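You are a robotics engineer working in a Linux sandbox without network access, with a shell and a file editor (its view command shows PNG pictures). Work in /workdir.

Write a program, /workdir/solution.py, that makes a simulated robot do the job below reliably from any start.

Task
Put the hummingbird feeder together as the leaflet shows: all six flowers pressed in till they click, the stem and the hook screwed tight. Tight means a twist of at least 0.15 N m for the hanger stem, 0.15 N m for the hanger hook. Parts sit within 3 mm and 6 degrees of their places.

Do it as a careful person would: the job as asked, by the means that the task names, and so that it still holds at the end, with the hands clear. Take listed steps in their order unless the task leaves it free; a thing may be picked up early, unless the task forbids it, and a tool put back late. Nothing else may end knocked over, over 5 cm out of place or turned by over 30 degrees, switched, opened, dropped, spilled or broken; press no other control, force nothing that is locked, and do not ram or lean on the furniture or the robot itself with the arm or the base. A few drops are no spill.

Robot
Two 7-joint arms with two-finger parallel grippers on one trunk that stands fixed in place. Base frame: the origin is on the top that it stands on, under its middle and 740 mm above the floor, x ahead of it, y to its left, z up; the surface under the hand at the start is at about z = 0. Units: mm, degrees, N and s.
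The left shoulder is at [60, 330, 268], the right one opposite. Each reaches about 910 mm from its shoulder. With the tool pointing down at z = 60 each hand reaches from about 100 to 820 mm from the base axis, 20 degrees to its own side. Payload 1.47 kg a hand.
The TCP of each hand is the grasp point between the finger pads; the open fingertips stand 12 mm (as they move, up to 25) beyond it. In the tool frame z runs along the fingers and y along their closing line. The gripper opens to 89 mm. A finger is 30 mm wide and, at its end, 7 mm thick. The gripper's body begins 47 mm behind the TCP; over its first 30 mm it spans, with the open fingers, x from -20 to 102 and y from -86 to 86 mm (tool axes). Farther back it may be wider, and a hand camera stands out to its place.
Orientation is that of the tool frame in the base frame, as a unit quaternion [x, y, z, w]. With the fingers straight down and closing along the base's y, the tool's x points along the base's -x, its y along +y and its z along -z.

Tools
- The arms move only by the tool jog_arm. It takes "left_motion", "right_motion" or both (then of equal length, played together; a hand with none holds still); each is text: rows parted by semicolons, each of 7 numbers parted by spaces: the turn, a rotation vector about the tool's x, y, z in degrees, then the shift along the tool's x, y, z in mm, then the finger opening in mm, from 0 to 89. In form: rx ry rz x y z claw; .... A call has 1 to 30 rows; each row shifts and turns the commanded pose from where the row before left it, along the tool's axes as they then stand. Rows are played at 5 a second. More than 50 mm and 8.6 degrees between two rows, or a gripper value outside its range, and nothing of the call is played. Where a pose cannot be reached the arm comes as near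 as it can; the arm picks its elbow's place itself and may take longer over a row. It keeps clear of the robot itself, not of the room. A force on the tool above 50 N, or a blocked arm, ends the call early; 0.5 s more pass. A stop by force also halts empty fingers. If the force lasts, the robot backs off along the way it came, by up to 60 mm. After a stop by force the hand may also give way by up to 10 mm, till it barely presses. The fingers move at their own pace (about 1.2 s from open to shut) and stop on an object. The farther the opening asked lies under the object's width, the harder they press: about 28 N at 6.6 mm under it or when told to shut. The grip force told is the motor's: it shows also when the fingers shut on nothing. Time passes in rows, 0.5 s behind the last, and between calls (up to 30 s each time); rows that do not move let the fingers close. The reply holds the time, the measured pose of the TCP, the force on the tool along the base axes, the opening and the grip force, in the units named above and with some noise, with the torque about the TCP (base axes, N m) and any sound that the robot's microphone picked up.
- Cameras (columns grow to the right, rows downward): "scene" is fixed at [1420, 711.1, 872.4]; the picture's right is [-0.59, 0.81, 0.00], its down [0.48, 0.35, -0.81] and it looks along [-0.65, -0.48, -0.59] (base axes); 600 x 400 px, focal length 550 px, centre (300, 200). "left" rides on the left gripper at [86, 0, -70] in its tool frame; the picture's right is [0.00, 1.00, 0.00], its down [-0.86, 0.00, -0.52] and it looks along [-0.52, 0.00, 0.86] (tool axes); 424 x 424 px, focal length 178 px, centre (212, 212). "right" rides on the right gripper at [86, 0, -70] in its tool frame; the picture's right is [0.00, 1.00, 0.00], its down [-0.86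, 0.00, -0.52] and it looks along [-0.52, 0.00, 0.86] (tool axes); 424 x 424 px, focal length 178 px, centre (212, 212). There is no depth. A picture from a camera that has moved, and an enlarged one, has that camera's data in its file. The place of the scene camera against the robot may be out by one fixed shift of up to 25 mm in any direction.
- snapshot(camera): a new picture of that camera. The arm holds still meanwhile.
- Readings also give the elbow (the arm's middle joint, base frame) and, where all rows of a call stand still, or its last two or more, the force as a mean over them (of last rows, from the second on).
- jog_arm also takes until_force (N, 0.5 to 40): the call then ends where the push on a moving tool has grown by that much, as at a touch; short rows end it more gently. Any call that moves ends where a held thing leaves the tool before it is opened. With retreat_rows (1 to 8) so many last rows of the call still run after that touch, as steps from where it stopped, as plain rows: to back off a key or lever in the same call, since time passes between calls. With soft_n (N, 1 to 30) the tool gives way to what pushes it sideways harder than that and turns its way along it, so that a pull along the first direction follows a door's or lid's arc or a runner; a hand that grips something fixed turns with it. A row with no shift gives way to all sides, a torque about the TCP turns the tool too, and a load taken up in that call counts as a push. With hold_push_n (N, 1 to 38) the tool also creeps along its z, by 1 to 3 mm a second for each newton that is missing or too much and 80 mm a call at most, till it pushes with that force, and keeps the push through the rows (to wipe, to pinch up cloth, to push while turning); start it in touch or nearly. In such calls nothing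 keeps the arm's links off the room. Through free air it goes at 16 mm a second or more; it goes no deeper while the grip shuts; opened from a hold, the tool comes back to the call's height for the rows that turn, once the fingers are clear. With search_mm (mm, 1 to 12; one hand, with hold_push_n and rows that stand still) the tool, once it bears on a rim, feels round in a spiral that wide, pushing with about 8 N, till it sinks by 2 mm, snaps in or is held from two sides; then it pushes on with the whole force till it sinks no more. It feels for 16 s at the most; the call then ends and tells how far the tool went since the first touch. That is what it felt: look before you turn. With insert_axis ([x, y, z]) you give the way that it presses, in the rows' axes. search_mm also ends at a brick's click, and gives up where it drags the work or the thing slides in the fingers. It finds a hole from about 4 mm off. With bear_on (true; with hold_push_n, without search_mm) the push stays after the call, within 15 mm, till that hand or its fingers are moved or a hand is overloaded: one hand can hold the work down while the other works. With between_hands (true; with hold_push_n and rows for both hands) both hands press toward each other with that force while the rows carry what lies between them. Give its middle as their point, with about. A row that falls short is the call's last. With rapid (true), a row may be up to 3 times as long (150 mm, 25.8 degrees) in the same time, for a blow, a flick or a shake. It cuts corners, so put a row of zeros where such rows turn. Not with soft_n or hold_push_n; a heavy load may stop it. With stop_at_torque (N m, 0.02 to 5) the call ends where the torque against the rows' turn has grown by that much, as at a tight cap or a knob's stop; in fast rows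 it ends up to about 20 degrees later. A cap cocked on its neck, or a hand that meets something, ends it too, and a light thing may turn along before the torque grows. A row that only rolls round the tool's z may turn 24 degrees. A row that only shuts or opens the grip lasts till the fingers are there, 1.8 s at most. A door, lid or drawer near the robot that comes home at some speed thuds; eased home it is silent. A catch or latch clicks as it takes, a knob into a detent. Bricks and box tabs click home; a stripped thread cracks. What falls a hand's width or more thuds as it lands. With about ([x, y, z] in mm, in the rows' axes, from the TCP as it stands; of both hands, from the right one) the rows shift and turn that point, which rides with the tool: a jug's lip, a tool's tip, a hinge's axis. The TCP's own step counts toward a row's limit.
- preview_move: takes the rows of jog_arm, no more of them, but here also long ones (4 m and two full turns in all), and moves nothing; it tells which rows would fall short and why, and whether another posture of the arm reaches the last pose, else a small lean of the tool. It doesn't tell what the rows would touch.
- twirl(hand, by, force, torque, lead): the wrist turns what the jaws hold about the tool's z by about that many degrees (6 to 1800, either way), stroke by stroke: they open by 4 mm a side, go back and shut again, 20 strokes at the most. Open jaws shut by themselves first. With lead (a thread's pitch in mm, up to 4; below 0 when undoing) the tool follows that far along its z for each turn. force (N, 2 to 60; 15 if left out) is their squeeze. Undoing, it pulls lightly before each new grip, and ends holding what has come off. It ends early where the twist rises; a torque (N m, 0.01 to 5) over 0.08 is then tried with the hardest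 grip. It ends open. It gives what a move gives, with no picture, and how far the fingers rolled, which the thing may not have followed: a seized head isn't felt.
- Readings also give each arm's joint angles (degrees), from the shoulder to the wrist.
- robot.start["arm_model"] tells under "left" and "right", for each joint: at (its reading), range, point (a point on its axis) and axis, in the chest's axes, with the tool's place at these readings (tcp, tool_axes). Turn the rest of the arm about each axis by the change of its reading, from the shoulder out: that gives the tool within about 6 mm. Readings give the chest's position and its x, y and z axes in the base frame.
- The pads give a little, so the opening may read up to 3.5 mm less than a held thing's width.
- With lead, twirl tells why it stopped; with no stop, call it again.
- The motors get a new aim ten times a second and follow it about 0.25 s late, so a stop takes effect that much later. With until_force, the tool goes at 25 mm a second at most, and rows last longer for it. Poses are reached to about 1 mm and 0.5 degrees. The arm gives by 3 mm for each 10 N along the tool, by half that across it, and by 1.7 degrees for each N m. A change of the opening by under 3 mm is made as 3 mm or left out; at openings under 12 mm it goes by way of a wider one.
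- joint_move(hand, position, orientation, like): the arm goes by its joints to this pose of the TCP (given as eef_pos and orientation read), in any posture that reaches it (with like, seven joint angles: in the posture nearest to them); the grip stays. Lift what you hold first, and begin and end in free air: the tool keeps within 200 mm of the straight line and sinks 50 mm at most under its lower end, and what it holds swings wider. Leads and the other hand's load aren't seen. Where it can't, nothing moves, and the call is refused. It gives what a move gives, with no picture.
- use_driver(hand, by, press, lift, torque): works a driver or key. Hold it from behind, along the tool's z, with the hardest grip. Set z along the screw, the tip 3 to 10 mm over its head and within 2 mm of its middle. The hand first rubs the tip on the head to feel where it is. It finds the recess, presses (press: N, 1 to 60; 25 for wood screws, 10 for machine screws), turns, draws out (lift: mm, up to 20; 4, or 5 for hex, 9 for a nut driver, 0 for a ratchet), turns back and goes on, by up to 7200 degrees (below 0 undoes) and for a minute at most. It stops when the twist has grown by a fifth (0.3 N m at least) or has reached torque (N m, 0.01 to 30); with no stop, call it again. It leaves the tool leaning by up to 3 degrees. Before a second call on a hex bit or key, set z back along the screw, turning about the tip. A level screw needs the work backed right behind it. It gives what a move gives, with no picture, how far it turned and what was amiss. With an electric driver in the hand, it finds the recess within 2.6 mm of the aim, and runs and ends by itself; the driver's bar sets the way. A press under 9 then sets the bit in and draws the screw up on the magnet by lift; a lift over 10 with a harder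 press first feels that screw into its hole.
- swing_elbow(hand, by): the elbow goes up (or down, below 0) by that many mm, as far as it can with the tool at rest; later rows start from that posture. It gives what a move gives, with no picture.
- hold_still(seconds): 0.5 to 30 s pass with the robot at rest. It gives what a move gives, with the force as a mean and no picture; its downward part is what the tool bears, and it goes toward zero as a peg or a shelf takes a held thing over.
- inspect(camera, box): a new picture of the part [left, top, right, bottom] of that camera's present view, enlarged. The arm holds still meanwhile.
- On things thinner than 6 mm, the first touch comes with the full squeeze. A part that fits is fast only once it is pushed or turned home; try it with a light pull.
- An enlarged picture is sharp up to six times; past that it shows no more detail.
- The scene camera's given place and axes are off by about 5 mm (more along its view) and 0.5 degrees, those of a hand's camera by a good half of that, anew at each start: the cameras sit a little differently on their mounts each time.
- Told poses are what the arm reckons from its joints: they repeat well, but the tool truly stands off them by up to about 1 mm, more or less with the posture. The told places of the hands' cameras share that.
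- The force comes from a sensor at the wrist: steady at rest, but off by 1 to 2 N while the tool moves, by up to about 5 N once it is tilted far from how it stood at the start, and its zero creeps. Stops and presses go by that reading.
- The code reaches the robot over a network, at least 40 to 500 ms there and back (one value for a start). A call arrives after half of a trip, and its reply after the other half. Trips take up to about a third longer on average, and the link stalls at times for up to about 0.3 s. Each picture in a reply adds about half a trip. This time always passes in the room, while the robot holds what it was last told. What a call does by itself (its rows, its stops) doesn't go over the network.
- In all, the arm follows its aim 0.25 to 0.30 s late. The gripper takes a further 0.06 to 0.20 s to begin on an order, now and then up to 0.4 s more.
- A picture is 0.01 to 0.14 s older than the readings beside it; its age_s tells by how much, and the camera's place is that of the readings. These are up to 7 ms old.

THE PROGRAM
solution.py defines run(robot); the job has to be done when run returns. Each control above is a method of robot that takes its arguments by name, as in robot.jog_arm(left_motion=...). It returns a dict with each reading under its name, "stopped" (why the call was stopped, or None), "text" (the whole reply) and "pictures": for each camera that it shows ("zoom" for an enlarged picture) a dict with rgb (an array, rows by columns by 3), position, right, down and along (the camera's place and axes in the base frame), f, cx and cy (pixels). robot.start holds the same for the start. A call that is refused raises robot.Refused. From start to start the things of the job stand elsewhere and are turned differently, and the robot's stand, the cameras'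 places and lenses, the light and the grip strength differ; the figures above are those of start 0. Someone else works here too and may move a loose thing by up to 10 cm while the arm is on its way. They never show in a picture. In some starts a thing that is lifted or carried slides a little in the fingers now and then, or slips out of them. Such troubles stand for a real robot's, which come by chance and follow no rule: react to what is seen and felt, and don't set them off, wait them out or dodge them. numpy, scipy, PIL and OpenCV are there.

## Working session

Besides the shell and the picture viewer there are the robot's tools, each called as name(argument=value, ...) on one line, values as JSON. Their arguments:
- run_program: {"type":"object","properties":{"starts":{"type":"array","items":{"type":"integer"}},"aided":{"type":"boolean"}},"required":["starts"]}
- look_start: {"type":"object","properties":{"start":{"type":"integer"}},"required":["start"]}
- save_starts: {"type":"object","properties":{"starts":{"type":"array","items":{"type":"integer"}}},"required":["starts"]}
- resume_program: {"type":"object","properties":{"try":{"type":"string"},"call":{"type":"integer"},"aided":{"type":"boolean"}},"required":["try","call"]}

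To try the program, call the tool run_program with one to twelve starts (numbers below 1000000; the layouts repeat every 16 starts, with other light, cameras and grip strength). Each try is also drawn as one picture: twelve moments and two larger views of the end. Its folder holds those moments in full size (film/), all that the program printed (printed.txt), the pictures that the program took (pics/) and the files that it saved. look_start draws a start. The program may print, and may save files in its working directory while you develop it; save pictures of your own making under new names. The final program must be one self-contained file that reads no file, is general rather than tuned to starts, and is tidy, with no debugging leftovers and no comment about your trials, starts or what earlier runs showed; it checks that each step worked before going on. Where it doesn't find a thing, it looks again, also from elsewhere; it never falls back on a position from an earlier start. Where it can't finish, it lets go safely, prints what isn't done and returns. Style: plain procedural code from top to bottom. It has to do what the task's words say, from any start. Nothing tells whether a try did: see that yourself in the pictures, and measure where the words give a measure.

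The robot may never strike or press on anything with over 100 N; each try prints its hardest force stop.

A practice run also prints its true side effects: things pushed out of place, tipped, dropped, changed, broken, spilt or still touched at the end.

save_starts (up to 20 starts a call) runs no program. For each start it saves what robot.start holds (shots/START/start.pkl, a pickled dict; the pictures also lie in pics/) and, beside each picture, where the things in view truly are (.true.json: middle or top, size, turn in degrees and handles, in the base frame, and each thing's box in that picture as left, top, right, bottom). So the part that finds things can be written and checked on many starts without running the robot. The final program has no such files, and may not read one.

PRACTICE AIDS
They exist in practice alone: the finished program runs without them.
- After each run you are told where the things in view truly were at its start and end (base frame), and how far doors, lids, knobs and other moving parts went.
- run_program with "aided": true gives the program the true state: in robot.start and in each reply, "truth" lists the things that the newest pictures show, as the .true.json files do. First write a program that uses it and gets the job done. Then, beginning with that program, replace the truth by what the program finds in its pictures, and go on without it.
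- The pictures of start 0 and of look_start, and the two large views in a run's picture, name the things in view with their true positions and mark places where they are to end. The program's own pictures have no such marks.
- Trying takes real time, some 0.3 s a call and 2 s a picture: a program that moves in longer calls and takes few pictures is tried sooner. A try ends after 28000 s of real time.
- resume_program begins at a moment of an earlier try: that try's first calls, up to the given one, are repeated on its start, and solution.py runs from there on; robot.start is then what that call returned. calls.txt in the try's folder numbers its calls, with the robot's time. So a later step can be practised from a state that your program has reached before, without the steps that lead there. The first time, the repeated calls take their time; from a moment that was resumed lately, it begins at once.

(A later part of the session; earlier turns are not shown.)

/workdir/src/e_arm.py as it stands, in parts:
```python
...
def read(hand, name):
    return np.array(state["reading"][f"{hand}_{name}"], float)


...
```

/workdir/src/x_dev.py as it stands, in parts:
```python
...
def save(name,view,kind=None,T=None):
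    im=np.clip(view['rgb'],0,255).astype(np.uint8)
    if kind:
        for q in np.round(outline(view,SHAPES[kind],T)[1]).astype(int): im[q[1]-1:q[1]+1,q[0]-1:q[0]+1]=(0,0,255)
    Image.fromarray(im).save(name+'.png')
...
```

run_program(starts=[17,19,22,25], aided=true)

```text
start 17: the program ran to its end; ended at 76 s after 56 calls; force stops 0; side effects: none; picture: runs/018_start17/film.png
truly, at the start (base frame, mm): feeder dish middle [597.0, -92.0, 30.0], turned -74.0 degrees; feeder cover middle [582.0, -503.0, 24.0], turned -114.0 degrees; ant moat middle [575.0, 51.0, 22.0], turned -79.0 degrees; feeder flower middle [485.0, 77.0, 22.0], turned 67.0 degrees; feeder flower middle [709.0, 161.0, 22.0], turned -134.0 degrees; feeder flower middle [567.0, 275.0, 22.0], turned 147.0 degrees; feeder flower middle [631.0, 312.0, 19.0], turned -179.0 degrees; feeder flower middle [427.0, 226.0, 22.0], turned 122.0 degrees; feeder flower middle [721.0, 275.0, 19.0], turned 67.0 degrees; hanger stem middle [495.0, 122.0, 65.0], turned 85.0 degrees; hanger hook middle [724.0, 52.0, 13.0], turned 21.0 degrees; feeder leaflet middle [256.0, -52.0, 133.0], turned 86.0 degrees; white peg board middle [571.0, 201.0, 12.0], turned 85.0 degrees
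truly, at the end (base frame, mm): feeder dish middle [597.0, -92.0, 30.0], turned -74.0 degrees; feeder cover middle [582.0, -503.0, 24.0], turned -114.0 degrees; ant moat middle [575.0, 51.0, 22.0], turned -79.0 degrees; feeder flower middle [485.0, 77.0, 22.0], turned 67.0 degrees; feeder flower middle [709.0, 161.0, 22.0], turned -134.0 degrees; feeder flower middle [567.0, 275.0, 22.0], turned 147.0 degrees; feeder flower middle [631.0, 312.0, 19.0], turned -179.0 degrees; feeder flower middle [427.0, 226.0, 22.0], turned 122.0 degrees; feeder flower middle [721.0, 275.0, 19.0], turned 67.0 degrees; hanger stem middle [495.0, 122.0, 65.0], turned 85.0 degrees; hanger hook middle [724.0, 52.0, 13.0], turned 21.0 degrees; white peg board middle [571.0, 201.0, 12.0], turned 85.0 degrees; white cutting board middle [577.0, -459.0, 5.0], turned 90.0 degrees

start 19: the program ran to its end; ended at 66 s after 56 calls; force stops 0; side effects: none; picture: runs/018_start19/film.png
truly, at the start (base frame, mm): feeder dish middle [640.0, -144.0, 30.0], turned -128.0 degrees; feeder cover middle [620.0, -444.0, 24.0], turned 68.0 degrees; ant moat middle [722.0, 264.0, 25.0], turned 147.0 degrees; feeder flower middle [685.0, 361.0, 9.0], turned 53.0 degrees; feeder flower middle [701.0, 91.0, 22.0], turned 177.0 degrees; feeder flower middle [581.0, 293.0, 19.0], turned 80.0 degrees; feeder flower middle [565.0, 36.0, 9.0], turned 86.0 degrees; feeder flower middle [391.0, 227.0, 9.0], turned 46.0 degrees; feeder flower middle [430.0, 95.0, 22.0], turned -28.0 degrees; hanger stem middle [500.0, 120.0, 65.0], turned 90.0 degrees; hanger hook middle [644.0, 165.0, 18.0], turned 171.0 degrees; feeder leaflet middle [246.0, -152.0, 133.0], turned 90.0 degrees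; white cutting board middle [566.0, -434.0, 5.0], turned 87.0 degrees; white peg board middle [570.0, 205.0, 12.0], turned 90.0 degrees
truly, at the end (base frame, mm): feeder dish middle [640.0, -144.0, 30.0], turned -128.0 degrees; feeder cover middle [620.0, -444.0, 24.0], turned 68.0 degrees; ant moat middle [722.0, 264.0, 25.0], turned 147.0 degrees; feeder flower middle [685.0, 361.0, 9.0], turned 53.0 degrees; feeder flower middle [701.0, 91.0, 22.0], turned 177.0 degrees; feeder flower middle [581.0, 293.0, 19.0], turned 80.0 degrees; feeder flower middle [565.0, 36.0, 9.0], turned 86.0 degrees; feeder flower middle [391.0, 227.0, 9.0], turned 46.0 degrees; feeder flower middle [430.0, 95.0, 22.0], turned -28.0 degrees; hanger stem middle [500.0, 120.0, 65.0], turned 90.0 degrees; hanger hook middle [644.0, 165.0, 18.0], turned 171.0 degrees; white peg board middle [570.0, 205.0, 12.0], turned 90.0 degrees; white cutting board middle [566.0, -434.0, 5.0], turned 87.0 degrees; feeder leaflet middle [246.0, -152.0, 133.0], turned 90.0 degrees

start 22: the program ran to its end; ended at 69 s after 56 calls; force stops 0; side effects: none; picture: runs/018_start22/film.png
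truly, at the start (base frame, mm): feeder dish middle [530.0, -104.0, 30.0], turned -105.0 degrees; feeder cover middle [680.0, -356.0, 24.0], turned -4.0 degrees; ant moat middle [520.0, 173.0, 25.0], turned -159.0 degrees; feeder flower middle [637.0, 238.0, 19.0], turned -75.0 degrees; feeder flower middle [562.0, 308.0, 9.0], turned -98.0 degrees; feeder flower middle [698.0, 325.0, 9.0], turned 108.0 degrees; feeder flower middle [717.0, 226.0, 22.0], turned 139.0 degrees; feeder flower middle [413.0, 93.0, 22.0], turned -79.0 degrees; feeder flower middle [614.0, 35.0, 19.0], turned -159.0 degrees; hanger stem middle [500.0, 70.0, 65.0], turned 90.0 degrees; hanger hook middle [423.0, 233.0, 17.0], turned -179.0 degrees; feeder leaflet middle [241.0, -78.0, 133.0], turned 91.0 degrees; white peg board middle [570.0, 155.0, 12.0], turned 90.0 degrees
truly, at the end (base frame, mm): feeder dish middle [530.0, -104.0, 30.0], turned -105.0 degrees; feeder cover middle [680.0, -356.0, 24.0], turned -4.0 degrees; ant moat middle [520.0, 173.0, 25.0], turned -159.0 degrees; feeder flower middle [637.0, 238.0, 19.0], turned -75.0 degrees; feeder flower middle [562.0, 308.0, 9.0], turned -98.0 degrees; feeder flower middle [698.0, 325.0, 9.0], turned 108.0 degrees; feeder flower middle [717.0, 226.0, 22.0], turned 139.0 degrees; feeder flower middle [413.0, 93.0, 22.0], turned -79.0 degrees; feeder flower middle [614.0, 35.0, 19.0], turned -159.0 degrees; hanger stem middle [500.0, 70.0, 65.0], turned 90.0 degrees; hanger hook middle [423.0, 233.0, 17.0], turned -179.0 degrees; white peg board middle [570.0, 155.0, 12.0], turned 90.0 degrees; white cutting board middle [574.0, -375.0, 5.0], turned 91.0 degrees

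start 25: the program ran to its end; ended at 81 s after 56 calls; force stops 0; side effects: none; picture: runs/018_start25/film.png
truly, at the start (base frame, mm): feeder dish middle [588.0, -141.0, 30.0], turned 0.0 degrees; feeder cover middle [608.0, -365.0, 24.0], turned -71.0 degrees; ant moat middle [488.0, 142.0, 25.0], turned 70.0 degrees; feeder flower middle [420.0, 139.0, 22.0], turned -15.0 degrees; feeder flower middle [749.0, 137.0, 9.0], turned -56.0 degrees; feeder flower middle [555.0, 161.0, 19.0], turned 132.0 degrees; feeder flower middle [448.0, 28.0, 22.0], turned -71.0 degrees; feeder flower middle [413.0, 191.0, 22.0], turned 64.0 degrees; feeder flower middle [658.0, 227.0, 22.0], turned 62.0 degrees; hanger stem middle [500.0, 20.0, 65.0], turned 90.0 degrees; hanger hook middle [490.0, 246.0, 12.0], turned -52.0 degrees; feeder leaflet middle [259.0, -148.0, 133.0], turned 92.0 degrees; white peg board middle [570.0, 105.0, 12.0], turned 90.0 degrees
truly, at the end (base frame, mm): feeder dish middle [588.0, -141.0, 30.0], turned 0.0 degrees; feeder cover middle [608.0, -365.0, 24.0], turned -71.0 degrees; ant moat middle [488.0, 142.0, 25.0], turned 70.0 degrees; feeder flower middle [420.0, 139.0, 22.0], turned -15.0 degrees; feeder flower middle [749.0, 137.0, 9.0], turned -56.0 degrees; feeder flower middle [555.0, 161.0, 19.0], turned 132.0 degrees; feeder flower middle [448.0, 28.0, 22.0], turned -71.0 degrees; feeder flower middle [413.0, 191.0, 22.0], turned 64.0 degrees; feeder flower middle [658.0, 227.0, 22.0], turned 62.0 degrees; hanger stem middle [500.0, 20.0, 65.0], turned 90.0 degrees; hanger hook middle [490.0, 246.0, 12.0], turned -52.0 degrees; white peg board middle [570.0, 105.0, 12.0], turned 90.0 degrees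; white cutting board middle [568.0, -476.0, 5.0], turned 93.0 degrees; feeder leaflet middle [259.0, -148.0, 133.0], turned 92.0 degrees
```

```bash
cd /workdir; ls runs
```

```text
002_start1
003_start0
004_start0
005_start0
006_start0
007_start0
008_start0
009_start0
010_start0
011_start0
012_start0
013_start0
014_start0
015_start0
016_start0
017_start0
018_start17
018_start19
018_start22
018_start25
```

```bash
cd /workdir
cat > off.py <<'EOF'
import glob,pickle,time,sys,json
for f in sorted(glob.glob('/workdir/src/[a-x]_*.py')): exec(compile(open(f).read(),f,'exec'))
def load(run):
    log,truth=pickle.load(open(f'/workdir/runs/{run}/log.pkl','rb'))
    return {t:dict(v,rgb=v['rgb'].astype(np.float32),truth=x) for t,v,x in log},truth
def tile(ims,cols,name='v/a.png',size=None):
    ims=[np.clip(i,0,255).astype(np.uint8) for i in ims]
    ims=[np.dstack([i]*3) if i.ndim==2 else i for i in ims]
    if size: ims=[cv2.resize(i,(size,size*i.shape[0]//i.shape[1]),interpolation=cv2.INTER_AREA) for i in ims]
    h=max(i.shape[0] for i in ims); w=max(i.shape[1] for i in ims); rows=-(-len(ims)//cols)
    out=np.zeros((rows*h,cols*w,3),np.uint8)
    for k,i in enumerate(ims): out[k//cols*h:k//cols*h+i.shape[0],k%cols*w:k%cols*w+i.shape[1]]=i
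    Image.fromarray(out).save('/workdir/'+name)
RUNS=sorted(p.split('/')[-2] for p in glob.glob('/workdir/runs/01[89]_*/log.pkl'))
EOF
python3 - <<'EOF'
exec(open('/workdir/off.py').read())
ims=[]
for r in RUNS:
    L,T=load(r); ims+=[L[k]['rgb'] for k in('A','B','C','D')]
tile(ims,4)
EOF
```

```text
(no output)
```

View /workdir/v/a.png

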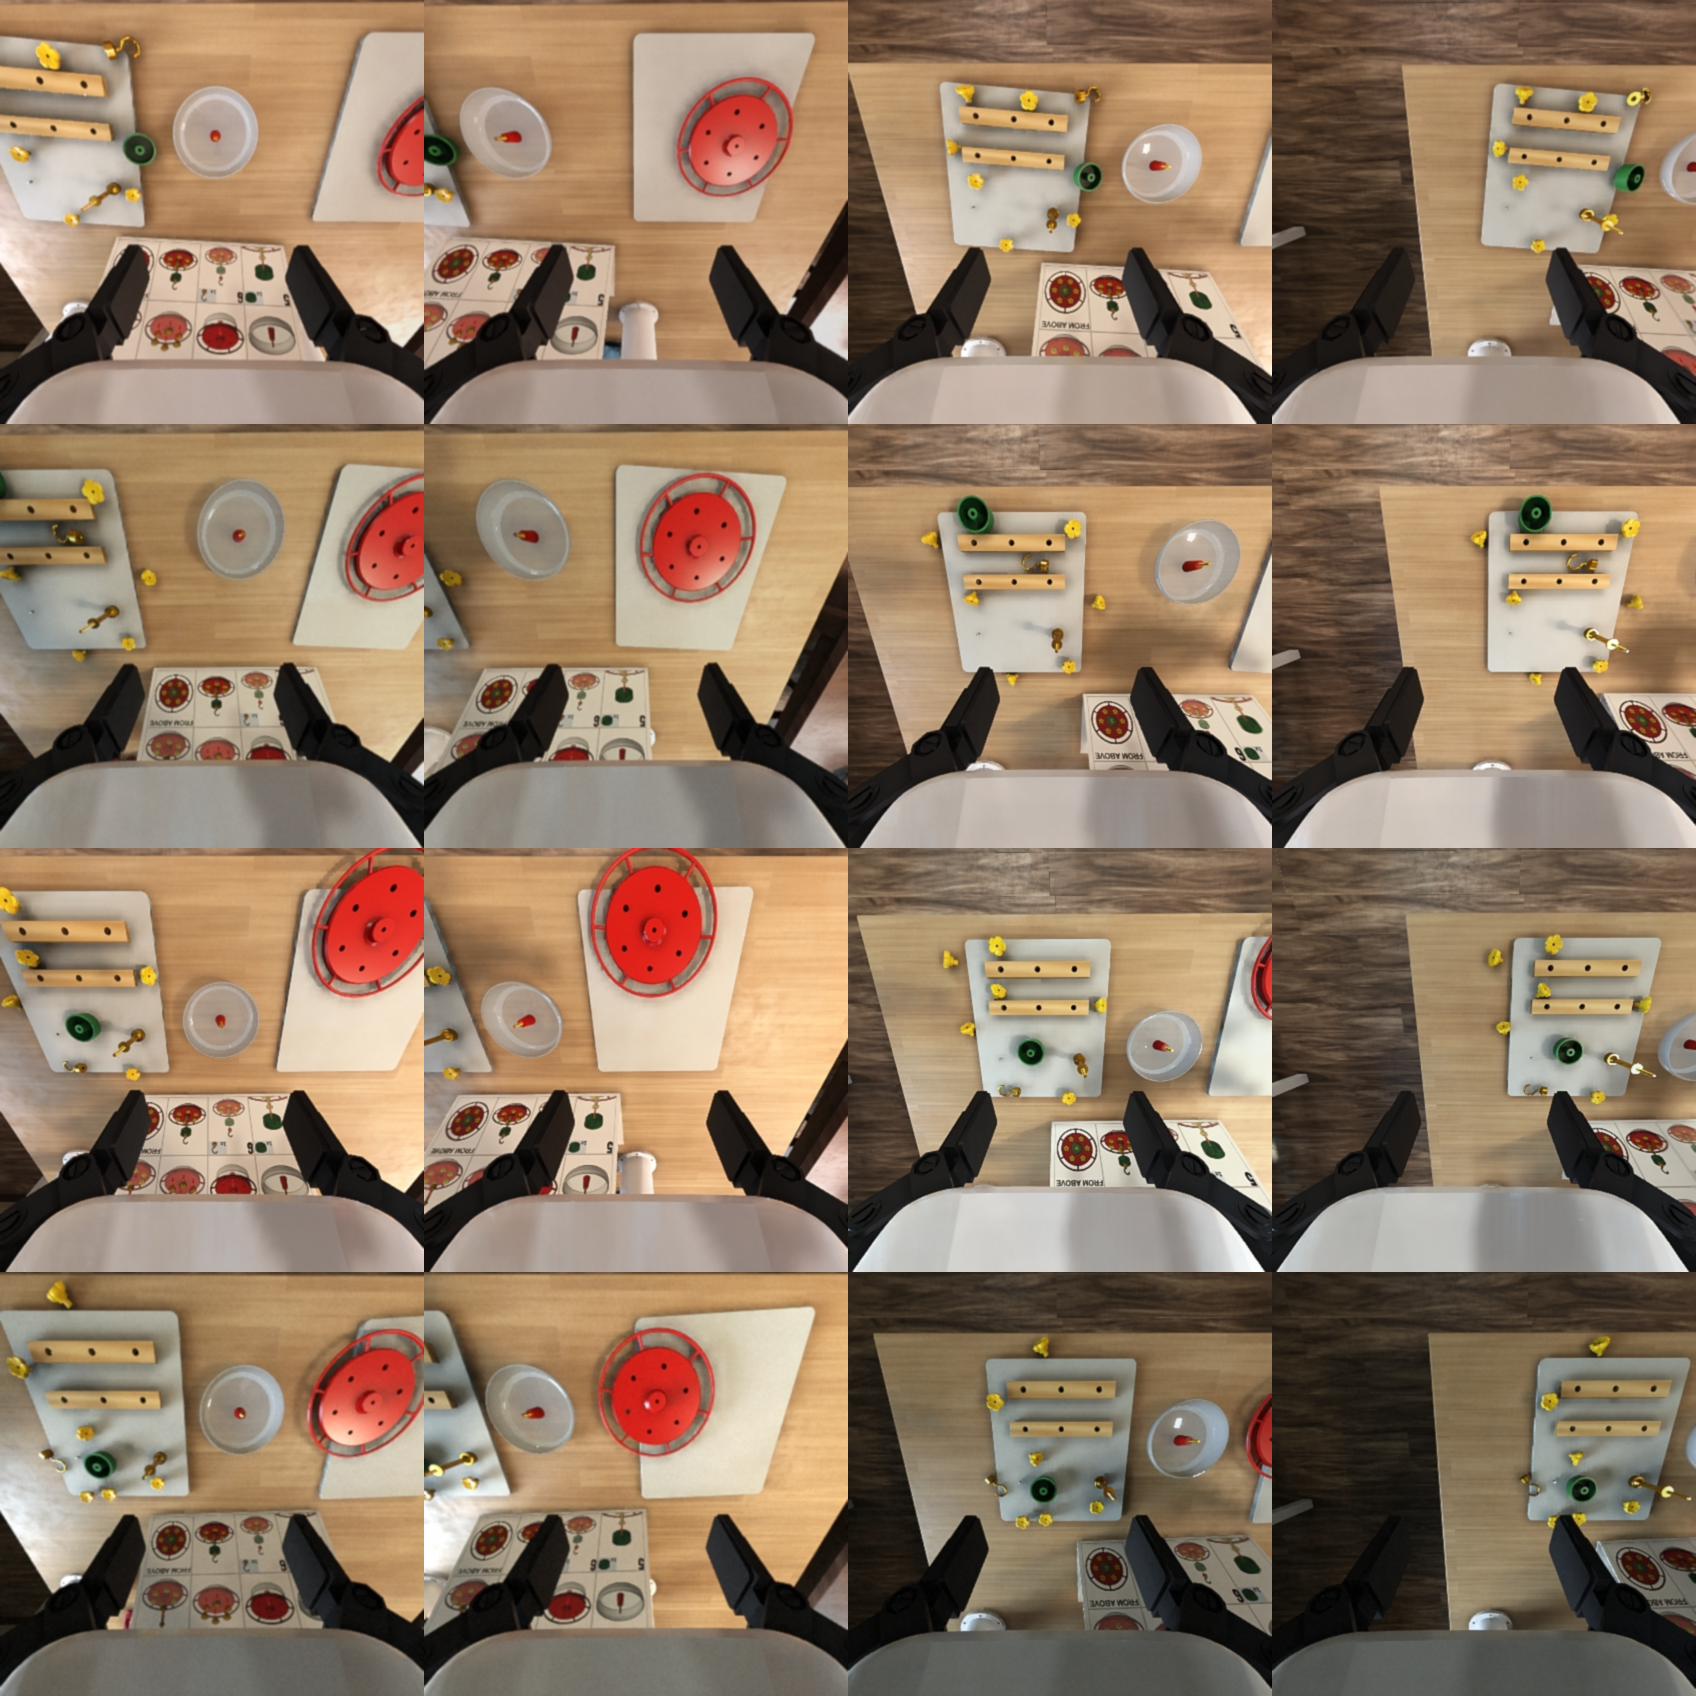

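run_program(starts=[32,18,20,21,23,24,26,27,28,29,30,31], aided=true)

```text
start 32: the program ran to its end; ended at 73 s after 56 calls; force stops 0; side effects: none; picture: runs/019_start32/film.png
truly, at the start (base frame, mm): feeder dish middle [552.0, -6.0, 30.0], turned 171.0 degrees; feeder cover middle [634.0, -293.0, 24.0], turned 106.0 degrees; ant moat middle [480.0, 296.0, 25.0], turned 151.0 degrees; feeder flower middle [600.0, 166.0, 22.0], turned 27.0 degrees; feeder flower middle [569.0, 440.0, 22.0], turned 137.0 degrees; feeder flower middle [364.0, 298.0, 22.0], turned 148.0 degrees; feeder flower middle [365.0, 194.0, 19.0], turned 84.0 degrees; feeder flower middle [446.0, 147.0, 9.0], turned -106.0 degrees; feeder flower middle [664.0, 431.0, 22.0], turned 134.0 degrees; hanger stem middle [450.0, 220.0, 65.0], turned 90.0 degrees; hanger hook middle [690.0, 279.0, 12.0], turned -108.0 degrees; feeder leaflet middle [202.0, 8.0, 133.0], turned 81.0 degrees; white peg board middle [520.0, 305.0, 12.0], turned 90.0 degrees
truly, at the end (base frame, mm): feeder dish middle [552.0, -6.0, 30.0], turned 171.0 degrees; feeder cover middle [634.0, -293.0, 24.0], turned 106.0 degrees; ant moat middle [480.0, 296.0, 25.0], turned 151.0 degrees; feeder flower middle [600.0, 166.0, 22.0], turned 27.0 degrees; feeder flower middle [569.0, 440.0, 22.0], turned 137.0 degrees; feeder flower middle [364.0, 298.0, 22.0], turned 148.0 degrees; feeder flower middle [365.0, 194.0, 19.0], turned 84.0 degrees; feeder flower middle [446.0, 147.0, 9.0], turned -106.0 degrees; feeder flower middle [664.0, 431.0, 22.0], turned 134.0 degrees; hanger stem middle [450.0, 220.0, 65.0], turned 90.0 degrees; hanger hook middle [690.0, 279.0, 12.0], turned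 -108.0 degrees; white peg board middle [520.0, 305.0, 12.0], turned 90.0 degrees; white cutting board middle [537.0, -344.0, 5.0], turned 95.0 degrees

start 18: the program ran to its end; ended at 82 s after 56 calls; force stops 0; side effects: none; picture: runs/019_start18/film.png
truly, at the start (base frame, mm): feeder dish middle [578.0, -41.0, 30.0], turned -88.0 degrees; feeder cover middle [593.0, -281.0, 24.0], turned 91.0 degrees; ant moat middle [391.0, 405.0, 25.0], turned 26.0 degrees; feeder flower middle [598.0, 200.0, 19.0], turned -96.0 degrees; feeder flower middle [378.0, 231.0, 22.0], turned -54.0 degrees; feeder flower middle [682.0, 377.0, 22.0], turned 163.0 degrees; feeder flower middle [524.0, 197.0, 22.0], turned -164.0 degrees; feeder flower middle [521.0, 283.0, 22.0], turned 103.0 degrees; feeder flower middle [445.0, 298.0, 22.0], turned 102.0 degrees; hanger stem middle [451.0, 214.0, 65.0], turned 89.0 degrees; hanger hook middle [682.0, 441.0, 13.0], turned -109.0 degrees; feeder leaflet middle [199.0, 8.0, 133.0], turned 80.0 degrees; white peg board middle [522.0, 298.0, 12.0], turned 89.0 degrees; white cutting board middle [525.0, -334.0, 5.0], turned 87.0 degrees
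truly, at the end (base frame, mm): feeder dish middle [578.0, -41.0, 30.0], turned -88.0 degrees; feeder cover middle [593.0, -281.0, 24.0], turned 91.0 degrees; ant moat middle [391.0, 405.0, 25.0], turned 26.0 degrees; feeder flower middle [598.0, 200.0, 19.0], turned -96.0 degrees; feeder flower middle [378.0, 231.0, 22.0], turned -54.0 degrees; feeder flower middle [682.0, 377.0, 22.0], turned 163.0 degrees; feeder flower middle [524.0, 197.0, 22.0], turned -164.0 degrees; feeder flower middle [521.0, 283.0, 22.0], turned 103.0 degrees; feeder flower middle [445.0, 298.0, 22.0], turned 102.0 degrees; hanger stem middle [451.0, 214.0, 65.0], turned 89.0 degrees; hanger hook middle [682.0, 441.0, 13.0], turned -109.0 degrees; white peg board middle [522.0, 298.0, 12.0], turned 89.0 degrees; white cutting board middle [525.0, -334.0, 5.0], turned 87.0 degrees

start 20: the program ran to its end; ended at 77 s after 56 calls; force stops 0; side effects: none; picture: runs/019_start20/film.png
truly, at the start (base frame, mm): feeder dish middle [623.0, -178.0, 30.0], turned 109.0 degrees; feeder cover middle [548.0, -421.0, 24.0], turned -81.0 degrees; ant moat middle [569.0, 168.0, 25.0], turned -2.0 degrees; feeder flower middle [445.0, 169.0, 22.0], turned -53.0 degrees; feeder flower middle [575.0, 69.0, 22.0], turned 83.0 degrees; feeder flower middle [622.0, 268.0, 27.0], turned -65.0 degrees; feeder flower middle [566.0, 278.0, 22.0], turned -175.0 degrees; feeder flower middle [485.0, 276.0, 22.0], turned 148.0 degrees; feeder flower middle [455.0, 220.0, 22.0], turned 3.0 degrees; hanger stem middle [512.0, 112.0, 65.0], turned 90.0 degrees; hanger hook middle [639.0, 78.0, 18.0], turned -76.0 degrees; feeder leaflet middle [257.0, -168.0, 133.0], turned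 79.0 degrees; white peg board middle [581.0, 197.0, 12.0], turned 90.0 degrees
truly, at the end (base frame, mm): feeder dish middle [623.0, -178.0, 30.0], turned 109.0 degrees; feeder cover middle [548.0, -421.0, 24.0], turned -81.0 degrees; ant moat middle [569.0, 168.0, 25.0], turned -2.0 degrees; feeder flower middle [445.0, 169.0, 22.0], turned -53.0 degrees; feeder flower middle [575.0, 69.0, 22.0], turned 83.0 degrees; feeder flower middle [622.0, 268.0, 27.0], turned -65.0 degrees; feeder flower middle [566.0, 278.0, 22.0], turned -175.0 degrees; feeder flower middle [485.0, 276.0, 22.0], turned 148.0 degrees; feeder flower middle [455.0, 220.0, 22.0], turned 3.0 degrees; hanger stem middle [512.0, 112.0, 65.0], turned 90.0 degrees; hanger hook middle [639.0, 78.0, 18.0], turned -76.0 degrees; white peg board middle [581.0, 197.0, 12.0], turned 90.0 degrees; white cutting board middle [575.0, -458.0, 5.0], turned 89.0 degrees; feeder leaflet middle [257.0, -168.0, 133.0], turned 79.0 degrees

start 21: the program ran to its end; ended at 68 s after 56 calls; force stops 0; side effects: none; picture: runs/019_start21/film.png
truly, at the start (base frame, mm): feeder dish middle [489.0, -118.0, 30.0], turned -78.0 degrees; feeder cover middle [431.0, -423.0, 24.0], turned -120.0 degrees; ant moat middle [407.0, 265.0, 25.0], turned 10.0 degrees; feeder flower middle [647.0, 208.0, 9.0], turned -165.0 degrees; feeder flower middle [598.0, 336.0, 22.0], turned -24.0 degrees; feeder flower middle [347.0, 339.0, 22.0], turned 25.0 degrees; feeder flower middle [312.0, 129.0, 22.0], turned -69.0 degrees; feeder flower middle [477.0, 208.0, 22.0], turned 74.0 degrees; feeder flower middle [480.0, 80.0, 22.0], turned -122.0 degrees; hanger stem middle [398.0, 120.0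, 65.0], turned 88.0 degrees; hanger hook middle [344.0, 234.0, 18.0], turned 66.0 degrees; feeder leaflet middle [173.0, -25.0, 133.0], turned 88.0 degrees; white peg board middle [471.0, 203.0, 12.0], turned 88.0 degrees
truly, at the end (base frame, mm): feeder dish middle [489.0, -118.0, 30.0], turned -78.0 degrees; feeder cover middle [431.0, -423.0, 24.0], turned -120.0 degrees; ant moat middle [407.0, 265.0, 25.0], turned 10.0 degrees; feeder flower middle [647.0, 208.0, 9.0], turned -165.0 degrees; feeder flower middle [598.0, 336.0, 22.0], turned -24.0 degrees; feeder flower middle [347.0, 339.0, 22.0], turned 25.0 degrees; feeder flower middle [312.0, 129.0, 22.0], turned -69.0 degrees; feeder flower middle [477.0, 208.0, 22.0], turned 74.0 degrees; feeder flower middle [480.0, 80.0, 22.0], turned -122.0 degrees; hanger stem middle [398.0, 120.0, 65.0], turned 88.0 degrees; hanger hook middle [344.0, 234.0, 18.0], turned 66.0 degrees; white peg board middle [471.0, 203.0, 12.0], turned 88.0 degrees; white cutting board middle [477.0, -396.0, 5.0], turned 85.0 degrees; feeder leaflet middle [189.0, -32.0, 133.0], turned 93.0 degrees

start 23: the program ran to its end; ended at 74 s after 56 calls; force stops 0; side effects: none; picture: runs/019_start23/film.png
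truly, at the start (base frame, mm): feeder dish middle [599.0, -149.0, 30.0], turned 108.0 degrees; feeder cover middle [507.0, -401.0, 24.0], turned -93.0 degrees; ant moat middle [540.0, 137.0, 25.0], turned 150.0 degrees; feeder flower middle [749.0, 300.0, 9.0], turned -8.0 degrees; feeder flower middle [421.0, 198.0, 22.0], turned -22.0 degrees; feeder flower middle [712.0, 94.0, 19.0], turned -85.0 degrees; feeder flower middle [650.0, 35.0, 22.0], turned -110.0 degrees; feeder flower middle [508.0, 240.0, 22.0], turned 130.0 degrees; feeder flower middle [634.0, 121.0, 22.0], turned 161.0 degrees; hanger stem middle [500.0, 60.0, 65.0], turned 92.0 degrees; hanger hook middle [432.0, 281.0, 13.0], turned -7.0 degrees; feeder leaflet middle [256.0, -227.0, 133.0], turned 90.0 degrees; white peg board middle [567.0, 147.0, 12.0], turned 92.0 degrees; white cutting board middle [572.0, -469.0, 5.0], turned 93.0 degrees
truly, at the end (base frame, mm): feeder dish middle [599.0, -149.0, 30.0], turned 108.0 degrees; feeder cover middle [507.0, -401.0, 24.0], turned -93.0 degrees; ant moat middle [540.0, 137.0, 25.0], turned 150.0 degrees; feeder flower middle [749.0, 300.0, 9.0], turned -8.0 degrees; feeder flower middle [421.0, 198.0, 22.0], turned -22.0 degrees; feeder flower middle [712.0, 94.0, 19.0], turned -85.0 degrees; feeder flower middle [650.0, 35.0, 22.0], turned -110.0 degrees; feeder flower middle [508.0, 240.0, 22.0], turned 130.0 degrees; feeder flower middle [634.0, 121.0, 22.0], turned 161.0 degrees; hanger stem middle [500.0, 60.0, 65.0], turned 92.0 degrees; hanger hook middle [432.0, 281.0, 13.0], turned -7.0 degrees; white peg board middle [567.0, 147.0, 12.0], turned 92.0 degrees; white cutting board middle [572.0, -469.0, 5.0], turned 93.0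 degrees; feeder leaflet middle [256.0, -227.0, 133.0], turned 90.0 degrees

start 24: the program ran to its end; ended at 81 s after 56 calls; force stops 0; side effects: none; picture: runs/019_start24/film.png
truly, at the start (base frame, mm): feeder dish middle [557.0, -72.0, 30.0], turned 28.0 degrees; feeder cover middle [576.0, -442.0, 24.0], turned 86.0 degrees; ant moat middle [620.0, 108.0, 22.0], turned 23.0 degrees; feeder flower middle [537.0, 274.0, 22.0], turned 100.0 degrees; feeder flower middle [398.0, 113.0, 22.0], turned 153.0 degrees; feeder flower middle [525.0, 403.0, 9.0], turned -65.0 degrees; feeder flower middle [443.0, 246.0, 22.0], turned 83.0 degrees; feeder flower middle [423.0, 182.0, 22.0], turned -11.0 degrees; feeder flower middle [687.0, 139.0, 22.0], turned -67.0 degrees; hanger stem middle [469.0, 158.0, 65.0], turned 96.0 degrees; hanger hook middle [387.0, 333.0, 18.0], turned -98.0 degrees; white peg board middle [531.0, 249.0, 12.0], turned 96.0 degrees; feeder leaflet middle [206.0, 57.0, 133.0], turned 86.0 degrees; white cutting board middle [544.0, -352.0, 5.0], turned 90.0 degrees
truly, at the end (base frame, mm): feeder dish middle [557.0, -72.0, 30.0], turned 28.0 degrees; feeder cover middle [576.0, -442.0, 24.0], turned 86.0 degrees; ant moat middle [620.0, 108.0, 22.0], turned 23.0 degrees; feeder flower middle [537.0, 274.0, 22.0], turned 100.0 degrees; feeder flower middle [398.0, 113.0, 22.0], turned 153.0 degrees; feeder flower middle [525.0, 403.0, 9.0], turned -65.0 degrees; feeder flower middle [443.0, 246.0, 22.0], turned 83.0 degrees; feeder flower middle [423.0, 182.0, 22.0], turned -11.0 degrees; feeder flower middle [687.0, 139.0, 22.0], turned -67.0 degrees; hanger stem middle [469.0, 158.0, 65.0],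 turned 96.0 degrees; hanger hook middle [387.0, 333.0, 18.0], turned -98.0 degrees; white peg board middle [531.0, 249.0, 12.0], turned 96.0 degrees; white cutting board middle [544.0, -352.0, 5.0], turned 90.0 degrees

start 26: the program ran to its end; ended at 70 s after 56 calls; force stops 0; side effects: none; picture: runs/019_start26/film.png
truly, at the start (base frame, mm): feeder dish middle [498.0, -48.0, 30.0], turned 5.0 degrees; feeder cover middle [691.0, -315.0, 24.0], turned 163.0 degrees; ant moat middle [646.0, 72.0, 25.0], turned -15.0 degrees; feeder flower middle [721.0, 132.0, 22.0], turned -117.0 degrees; feeder flower middle [381.0, 214.0, 9.0], turned -149.0 degrees; feeder flower middle [717.0, 206.0, 22.0], turned -16.0 degrees; feeder flower middle [449.0, 298.0, 22.0], turned -48.0 degrees; feeder flower middle [764.0, 310.0, 9.0], turned 104.0 degrees; feeder flower middle [578.0, 353.0, 14.0], turned -129.0 degrees; hanger stem middle [500.0, 120.0, 65.0], turned 90.0 degrees; hanger hook middle [567.0, 194.0, 18.0], turned 19.0 degrees; feeder leaflet middle [274.0, -125.0, 133.0], turned 89.0 degrees; white peg board middle [570.0, 205.0, 12.0], turned 90.0 degrees
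truly, at the end (base frame, mm): feeder dish middle [498.0, -48.0, 30.0], turned 5.0 degrees; feeder cover middle [691.0, -315.0, 24.0], turned 163.0 degrees; ant moat middle [646.0, 72.0, 25.0], turned -15.0 degrees; feeder flower middle [721.0, 132.0, 22.0], turned -117.0 degrees; feeder flower middle [381.0, 214.0, 9.0], turned -149.0 degrees; feeder flower middle [717.0, 206.0, 22.0], turned -16.0 degrees; feeder flower middle [449.0, 298.0, 22.0], turned -48.0 degrees; feeder flower middle [764.0, 310.0, 9.0], turned 104.0 degrees; feeder flower middle [578.0, 353.0, 14.0], turned -129.0 degrees; hanger stem middle [500.0, 120.0, 65.0], turned 90.0 degrees; hanger hook middle [567.0, 194.0, 18.0], turned 19.0 degrees; white peg board middle [570.0, 205.0, 12.0], turned 90.0 degrees; white cutting board middle [589.0, -328.0, 5.0], turned 92.0 degrees; feeder leaflet middle [274.0, -125.0, 133.0], turned 89.0 degrees

start 27: the program ran to its end; ended at 67 s after 56 calls; force stops 0; side effects: none; picture: runs/019_start27/film.png
truly, at the start (base frame, mm): feeder dish middle [520.0, -37.0, 30.0], turned -144.0 degrees; feeder cover middle [493.0, -410.0, 24.0], turned -121.0 degrees; ant moat middle [501.0, 434.0, 25.0], turned -76.0 degrees; feeder flower middle [631.0, 192.0, 22.0], turned -66.0 degrees; feeder flower middle [659.0, 284.0, 22.0], turned -90.0 degrees; feeder flower middle [383.0, 345.0, 22.0], turned -168.0 degrees; feeder flower middle [532.0, 355.0, 22.0], turned 149.0 degrees; feeder flower middle [711.0, 171.0, 9.0], turned 108.0 degrees; feeder flower middle [617.0, 458.0, 9.0], turned 59.0 degrees; hanger stem middle [452.0, 221.0, 65.0], turned 91.0 degrees; hanger hook middle [412.0, 437.0, 13.0], turned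 -21.0 degrees; feeder leaflet middle [228.0, -27.0, 133.0], turned 92.0 degrees; white peg board middle [521.0, 307.0, 12.0], turned 91.0 degrees
truly, at the end (base frame, mm): feeder dish middle [520.0, -37.0, 30.0], turned -144.0 degrees; feeder cover middle [493.0, -410.0, 24.0], turned -121.0 degrees; ant moat middle [501.0, 434.0, 25.0], turned -76.0 degrees; feeder flower middle [631.0, 192.0, 22.0], turned -66.0 degrees; feeder flower middle [659.0, 284.0, 22.0], turned -90.0 degrees; feeder flower middle [383.0, 345.0, 22.0], turned -168.0 degrees; feeder flower middle [532.0, 355.0, 22.0], turned 149.0 degrees; feeder flower middle [711.0, 171.0, 9.0], turned 108.0 degrees; feeder flower middle [617.0, 458.0, 9.0], turned 59.0 degrees; hanger stem middle [452.0, 221.0, 65.0], turned 91.0 degrees; hanger hook middle [412.0, 437.0, 13.0], turned -21.0 degrees; white peg board middle [521.0, 307.0, 12.0], turned 91.0 degrees; white cutting board middle [528.0, -336.0, 5.0], turned 88.0 degrees

start 28: the program ran to its end; ended at 84 s after 56 calls; force stops 0; side effects: none; picture: runs/019_start28/film.png
truly, at the start (base frame, mm): feeder dish middle [510.0, -106.0, 30.0], turned -12.0 degrees; feeder cover middle [552.0, -496.0, 24.0], turned -145.0 degrees; ant moat middle [391.0, 152.0, 23.0], turned 59.0 degrees; feeder flower middle [724.0, 68.0, 22.0], turned 143.0 degrees; feeder flower middle [542.0, 278.0, 22.0], turned -85.0 degrees; feeder flower middle [684.0, 290.0, 22.0], turned 107.0 degrees; feeder flower middle [558.0, 193.0, 22.0], turned 82.0 degrees; feeder flower middle [725.0, 157.0, 22.0], turned 15.0 degrees; feeder flower middle [430.0, 248.0, 22.0], turned 24.0 degrees; hanger stem middle [493.0, 73.0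, 65.0], turned 89.0 degrees; hanger hook middle [489.0, 124.0, 18.0], turned -33.0 degrees; feeder leaflet middle [269.0, -175.0, 133.0], turned 87.0 degrees; white peg board middle [565.0, 157.0, 12.0], turned 89.0 degrees; white cutting board middle [575.0, -445.0, 5.0], turned 90.0 degrees
truly, at the end (base frame, mm): feeder dish middle [510.0, -106.0, 30.0], turned -12.0 degrees; feeder cover middle [552.0, -496.0, 24.0], turned -145.0 degrees; ant moat middle [391.0, 152.0, 23.0], turned 59.0 degrees; feeder flower middle [724.0, 68.0, 22.0], turned 143.0 degrees; feeder flower middle [542.0, 278.0, 22.0], turned -85.0 degrees; feeder flower middle [684.0, 290.0, 22.0], turned 107.0 degrees; feeder flower middle [558.0, 193.0, 22.0], turned 82.0 degrees; feeder flower middle [725.0, 157.0, 22.0], turned 15.0 degrees; feeder flower middle [430.0, 248.0, 22.0], turned 24.0 degrees; hanger stem middle [493.0, 73.0, 65.0], turned 89.0 degrees; hanger hook middle [489.0, 124.0, 18.0], turned -33.0 degrees; white peg board middle [565.0, 157.0, 12.0], turned 89.0 degrees; white cutting board middle [575.0, -445.0, 5.0], turned 90.0 degrees; feeder leaflet middle [269.0, -175.0, 133.0], turned 87.0 degrees

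start 29: the program ran to its end; ended at 83 s after 56 calls; force stops 0; side effects: none; picture: runs/019_start29/film.png
truly, at the start (base frame, mm): feeder dish middle [594.0, -154.0, 30.0], turned 51.0 degrees; feeder cover middle [609.0, -408.0, 24.0], turned 163.0 degrees; ant moat middle [725.0, 85.0, 25.0], turned -96.0 degrees; feeder flower middle [431.0, 129.0, 22.0], turned 32.0 degrees; feeder flower middle [439.0, 47.0, 22.0], turned 15.0 degrees; feeder flower middle [707.0, 261.0, 19.0], turned 112.0 degrees; feeder flower middle [638.0, 215.0, 22.0], turned -152.0 degrees; feeder flower middle [561.0, 48.0, 22.0], turned 24.0 degrees; feeder flower middle [654.0, 312.0, 9.0], turned 145.0 degrees; hanger stem middle [497.0, 78.0, 65.0], turned 89.0 degrees; hanger hook middle [531.0, 143.0, 18.0], turned 11.0 degrees; feeder leaflet middle [263.0, -181.0, 133.0], turned 91.0 degrees; white peg board middle [568.0, 163.0, 12.0], turned 89.0 degrees
truly, at the end (base frame, mm): feeder dish middle [594.0, -154.0, 30.0], turned 51.0 degrees; feeder cover middle [609.0, -408.0, 24.0], turned 163.0 degrees; ant moat middle [725.0, 85.0, 25.0], turned -96.0 degrees; feeder flower middle [431.0, 129.0, 22.0], turned 32.0 degrees; feeder flower middle [439.0, 47.0, 22.0], turned 15.0 degrees; feeder flower middle [707.0, 261.0, 19.0], turned 112.0 degrees; feeder flower middle [638.0, 215.0, 22.0], turned -152.0 degrees; feeder flower middle [561.0, 48.0, 22.0], turned 24.0 degrees; feeder flower middle [654.0, 312.0, 9.0], turned 145.0 degrees; hanger stem middle [497.0, 78.0, 65.0], turned 89.0 degrees; hanger hook middle [531.0, 143.0, 18.0], turned 11.0 degrees; white peg board middle [568.0, 163.0, 12.0], turned 89.0 degrees; white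 cutting board middle [582.0, -436.0, 5.0], turned 95.0 degrees; feeder leaflet middle [263.0, -181.0, 133.0], turned 91.0 degrees

start 30: the program ran to its end; ended at 93 s after 56 calls; force stops 0; side effects: none; picture: runs/019_start30/film.png
truly, at the start (base frame, mm): feeder dish middle [604.0, -134.0, 30.0], turned -19.0 degrees; feeder cover middle [591.0, -427.0, 24.0], turned -139.0 degrees; ant moat middle [413.0, 294.0, 25.0], turned -109.0 degrees; feeder flower middle [731.0, 239.0, 22.0], turned 14.0 degrees; feeder flower middle [580.0, 63.0, 19.0], turned -89.0 degrees; feeder flower middle [648.0, 190.0, 19.0], turned 26.0 degrees; feeder flower middle [449.0, -13.0, 9.0], turned 169.0 degrees; feeder flower middle [758.0, 176.0, 9.0], turned 61.0 degrees; feeder flower middle [676.0, 275.0, 22.0], turned 166.0 degrees; hanger stem middle [500.0, 70.0, 65.0], turned 90.0 degrees; hanger hook middle [509.0, 289.0, 15.0], turned 158.0 degrees; feeder leaflet middle [251.0, -211.0, 133.0], turned 100.0 degrees; white peg board middle [570.0, 155.0, 12.0], turned 90.0 degrees
truly, at the end (base frame, mm): feeder dish middle [604.0, -134.0, 30.0], turned -19.0 degrees; feeder cover middle [591.0, -427.0, 24.0], turned -139.0 degrees; ant moat middle [413.0, 294.0, 25.0], turned -109.0 degrees; feeder flower middle [731.0, 239.0, 22.0], turned 14.0 degrees; feeder flower middle [580.0, 63.0, 19.0], turned -89.0 degrees; feeder flower middle [648.0, 190.0, 19.0], turned 26.0 degrees; feeder flower middle [449.0, -13.0, 9.0], turned 169.0 degrees; feeder flower middle [758.0, 176.0, 9.0], turned 61.0 degrees; feeder flower middle [676.0, 275.0, 22.0], turned 166.0 degrees; hanger stem middle [500.0, 70.0, 65.0], turned 90.0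 degrees; hanger hook middle [509.0, 289.0, 15.0], turned 158.0 degrees; white peg board middle [570.0, 155.0, 12.0], turned 90.0 degrees; feeder leaflet middle [251.0, -211.0, 133.0], turned 100.0 degrees; white cutting board middle [591.0, -397.0, 5.0], turned 92.0 degrees

start 31: the program ran to its end; ended at 90 s after 56 calls; force stops 0; side effects: none; picture: runs/019_start31/film.png
truly, at the start (base frame, mm): feeder dish middle [533.0, -186.0, 30.0], turned -14.0 degrees; feeder cover middle [681.0, -499.0, 24.0], turned -81.0 degrees; ant moat middle [712.0, 307.0, 22.0], turned -71.0 degrees; feeder flower middle [449.0, 95.0, 22.0], turned -47.0 degrees; feeder flower middle [600.0, 27.0, 22.0], turned -106.0 degrees; feeder flower middle [700.0, 43.0, 19.0], turned -38.0 degrees; feeder flower middle [494.0, 180.0, 22.0], turned 15.0 degrees; feeder flower middle [468.0, 311.0, 9.0], turned 7.0 degrees; feeder flower middle [514.0, 128.0, 22.0], turned 100.0 degrees; hanger stem middle [500.0, 70.0, 65.0], turned 90.0 degrees; hanger hook middle [714.0, 188.0, 18.0], turned 10.0 degrees; feeder leaflet middle [253.0, -197.0, 133.0], turned 84.0 degrees; white peg board middle [570.0, 155.0, 12.0], turned 90.0 degrees; white cutting board middle [583.0, -481.0, 5.0], turned 92.0 degrees
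truly, at the end (base frame, mm): feeder dish middle [533.0, -186.0, 30.0], turned -14.0 degrees; feeder cover middle [681.0, -499.0, 24.0], turned -81.0 degrees; ant moat middle [712.0, 307.0, 22.0], turned -71.0 degrees; feeder flower middle [449.0, 95.0, 22.0], turned -47.0 degrees; feeder flower middle [600.0, 27.0, 22.0], turned -106.0 degrees; feeder flower middle [700.0, 43.0, 19.0], turned -38.0 degrees; feeder flower middle [494.0, 180.0, 22.0], turned 15.0 degrees; feeder flower middle [468.0, 311.0, 9.0], turned 7.0 degrees; feeder flower middle [514.0, 128.0, 22.0], turned 100.0 degrees; hanger stem middle [500.0, 70.0, 65.0], turned 90.0 degrees; hanger hook middle [714.0, 188.0, 18.0], turned 10.0 degrees; white peg board middle [570.0, 155.0, 12.0], turned 90.0 degrees; white cutting board middle [583.0, -481.0, 5.0], turned 92.0 degrees; feeder leaflet middle [253.0, -197.0, 133.0], turned 84.0 degrees
```

```bash
cd /workdir; python3 - <<'EOF'
exec(open('/workdir/off.py').read())
L,T=load('019_start21')
for k in L:
    if isinstance(L[k]['truth'],list): print(k,[(t['centre'],t['yaw']) for t in L[k]['truth'] if 'leaflet' in t['name']])
d=pickle.load(open('shots/5/start.pkl','rb')); print(d['right_eef_pos'],d['left_eef_pos'],d['right_elbow'],d['chest position'])
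for s in range(16):
    d=pickle.load(open(f'shots/{s}/start.pkl','rb')); print(s,d['right_eef_pos'],d['left_eef_pos'],d['chest position'])
EOF
ls runs/019_start21/film; head -14 runs/019_start21/calls.txt
```

```text
A [([173.0, -25.0, 133.0], 88.0)]
B [([173.0, -25.0, 133.0], 88.0)]
dishw [([173.0, -25.0, 133.0], 88.0)]
C [([189.0, -32.0, 133.0], 93.0)]
D []
[461.5, -30.3, 344.0] [361.7, 289.0, 334.8] [122.0, -287.0, 555.9] [-0.0, 0.0, 267.9]
0 [390.2, 33.7, 308.7] [414.7, 475.0, 282.0] [-0.1, 0.2, 268.1]
1 [372.4, -120.9, 338.4] [535.6, 325.7, 246.8] [0.1, 0.2, 268.1]
2 [389.6, -42.3, 317.8] [406.2, 400.3, 345.6] [-0.1, 0.1, 268.2]
3 [427.1, -178.5, 277.4] [389.5, 249.4, 300.9] [0.1, 0.0, 268.3]
4 [444.2, -132.4, 286.4] [387.5, 252.7, 342.3] [0.1, -0.0, 268.0]
5 [461.5, -30.3, 344.0] [361.7, 289.0, 334.8] [-0.0, 0.0, 267.9]
6 [445.6, -125.1, 260.9] [295.4, 654.4, 260.2] [-0.2, -0.1, 267.9]
7 [372.9, -119.5, 353.0] [463.2, 304.0, 258.0] [0.1, 0.0, 267.9]
8 [383.6, -78.6, 317.6] [378.4, 266.5, 351.7] [0.1, -0.1, 268.0]
9 [451.4, -103.1, 252.0] [396.2, 239.4, 288.1] [0.0, -0.3, 267.9]
10 [383.7, -78.1, 319.7] [413.3, 368.9, 270.8] [0.1, -0.0, 268.2]
11 [461.4, 36.4, 263.6] [423.3, 511.3, 340.9] [0.1, -0.1, 267.8]
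12 [378.0, -102.5, 332.0] [389.2, 250.7, 345.1] [-0.2, 0.3, 267.9]
13 [364.8, -143.1, 318.0] [402.2, 228.8, 324.8] [0.0, -0.1, 268.1]
14 [481.1, -98.4, 306.7] [408.4, 217.7, 309.8] [-0.3, -0.1, 268.0]
15 [433.8, -161.7, 245.9] [352.5, 171.0, 323.5] [-0.3, -0.3, 268.0]
00_0s.png
01_6s.png
02_15s.png
03_23s.png
04_28s.png
05_34s.png
06_44s.png
07_50s.png
08_55s.png
09_60s.png
10_66s.png
11_68s.png
1 4.1 s joint_move
2 4.2 s snapshot
3 6.4 s jog_arm
4 6.5 s snapshot
5 10.9 s jog_arm
6 11.0 s inspect
7 15.0 s jog_arm
8 15.1 s inspect
9 19.2 s jog_arm
10 19.3 s inspect
11 22.7 s jog_arm
12 22.8 s inspect
13 25.0 s joint_move
14 25.1 s snapshot
```

View /workdir/runs/019_start21/film.png

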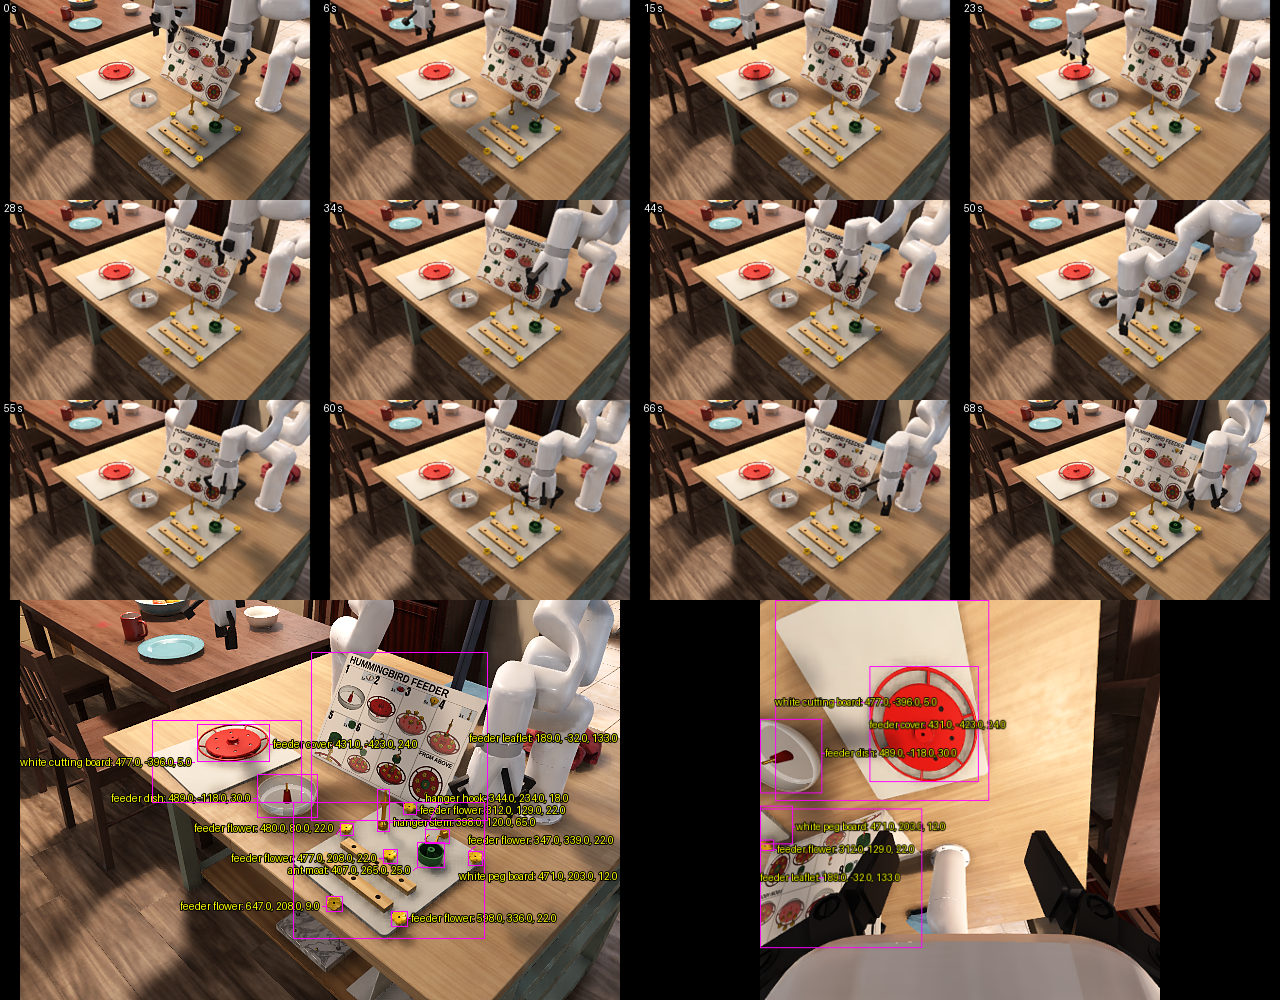

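```bash
cd /workdir; python3 - <<'EOF'
exec(open('/workdir/off.py').read())
ims=[]
for r in RUNS:
    L,T=load(r); ims+=[L[k]['rgb'] for k in L if k.startswith('hook')]+[L[k]['rgb'] for k in L if k.startswith(('stem','moat')) and k.endswith('a')]
tile(ims,8,size=240)
EOF
```

```text
(no output)
```

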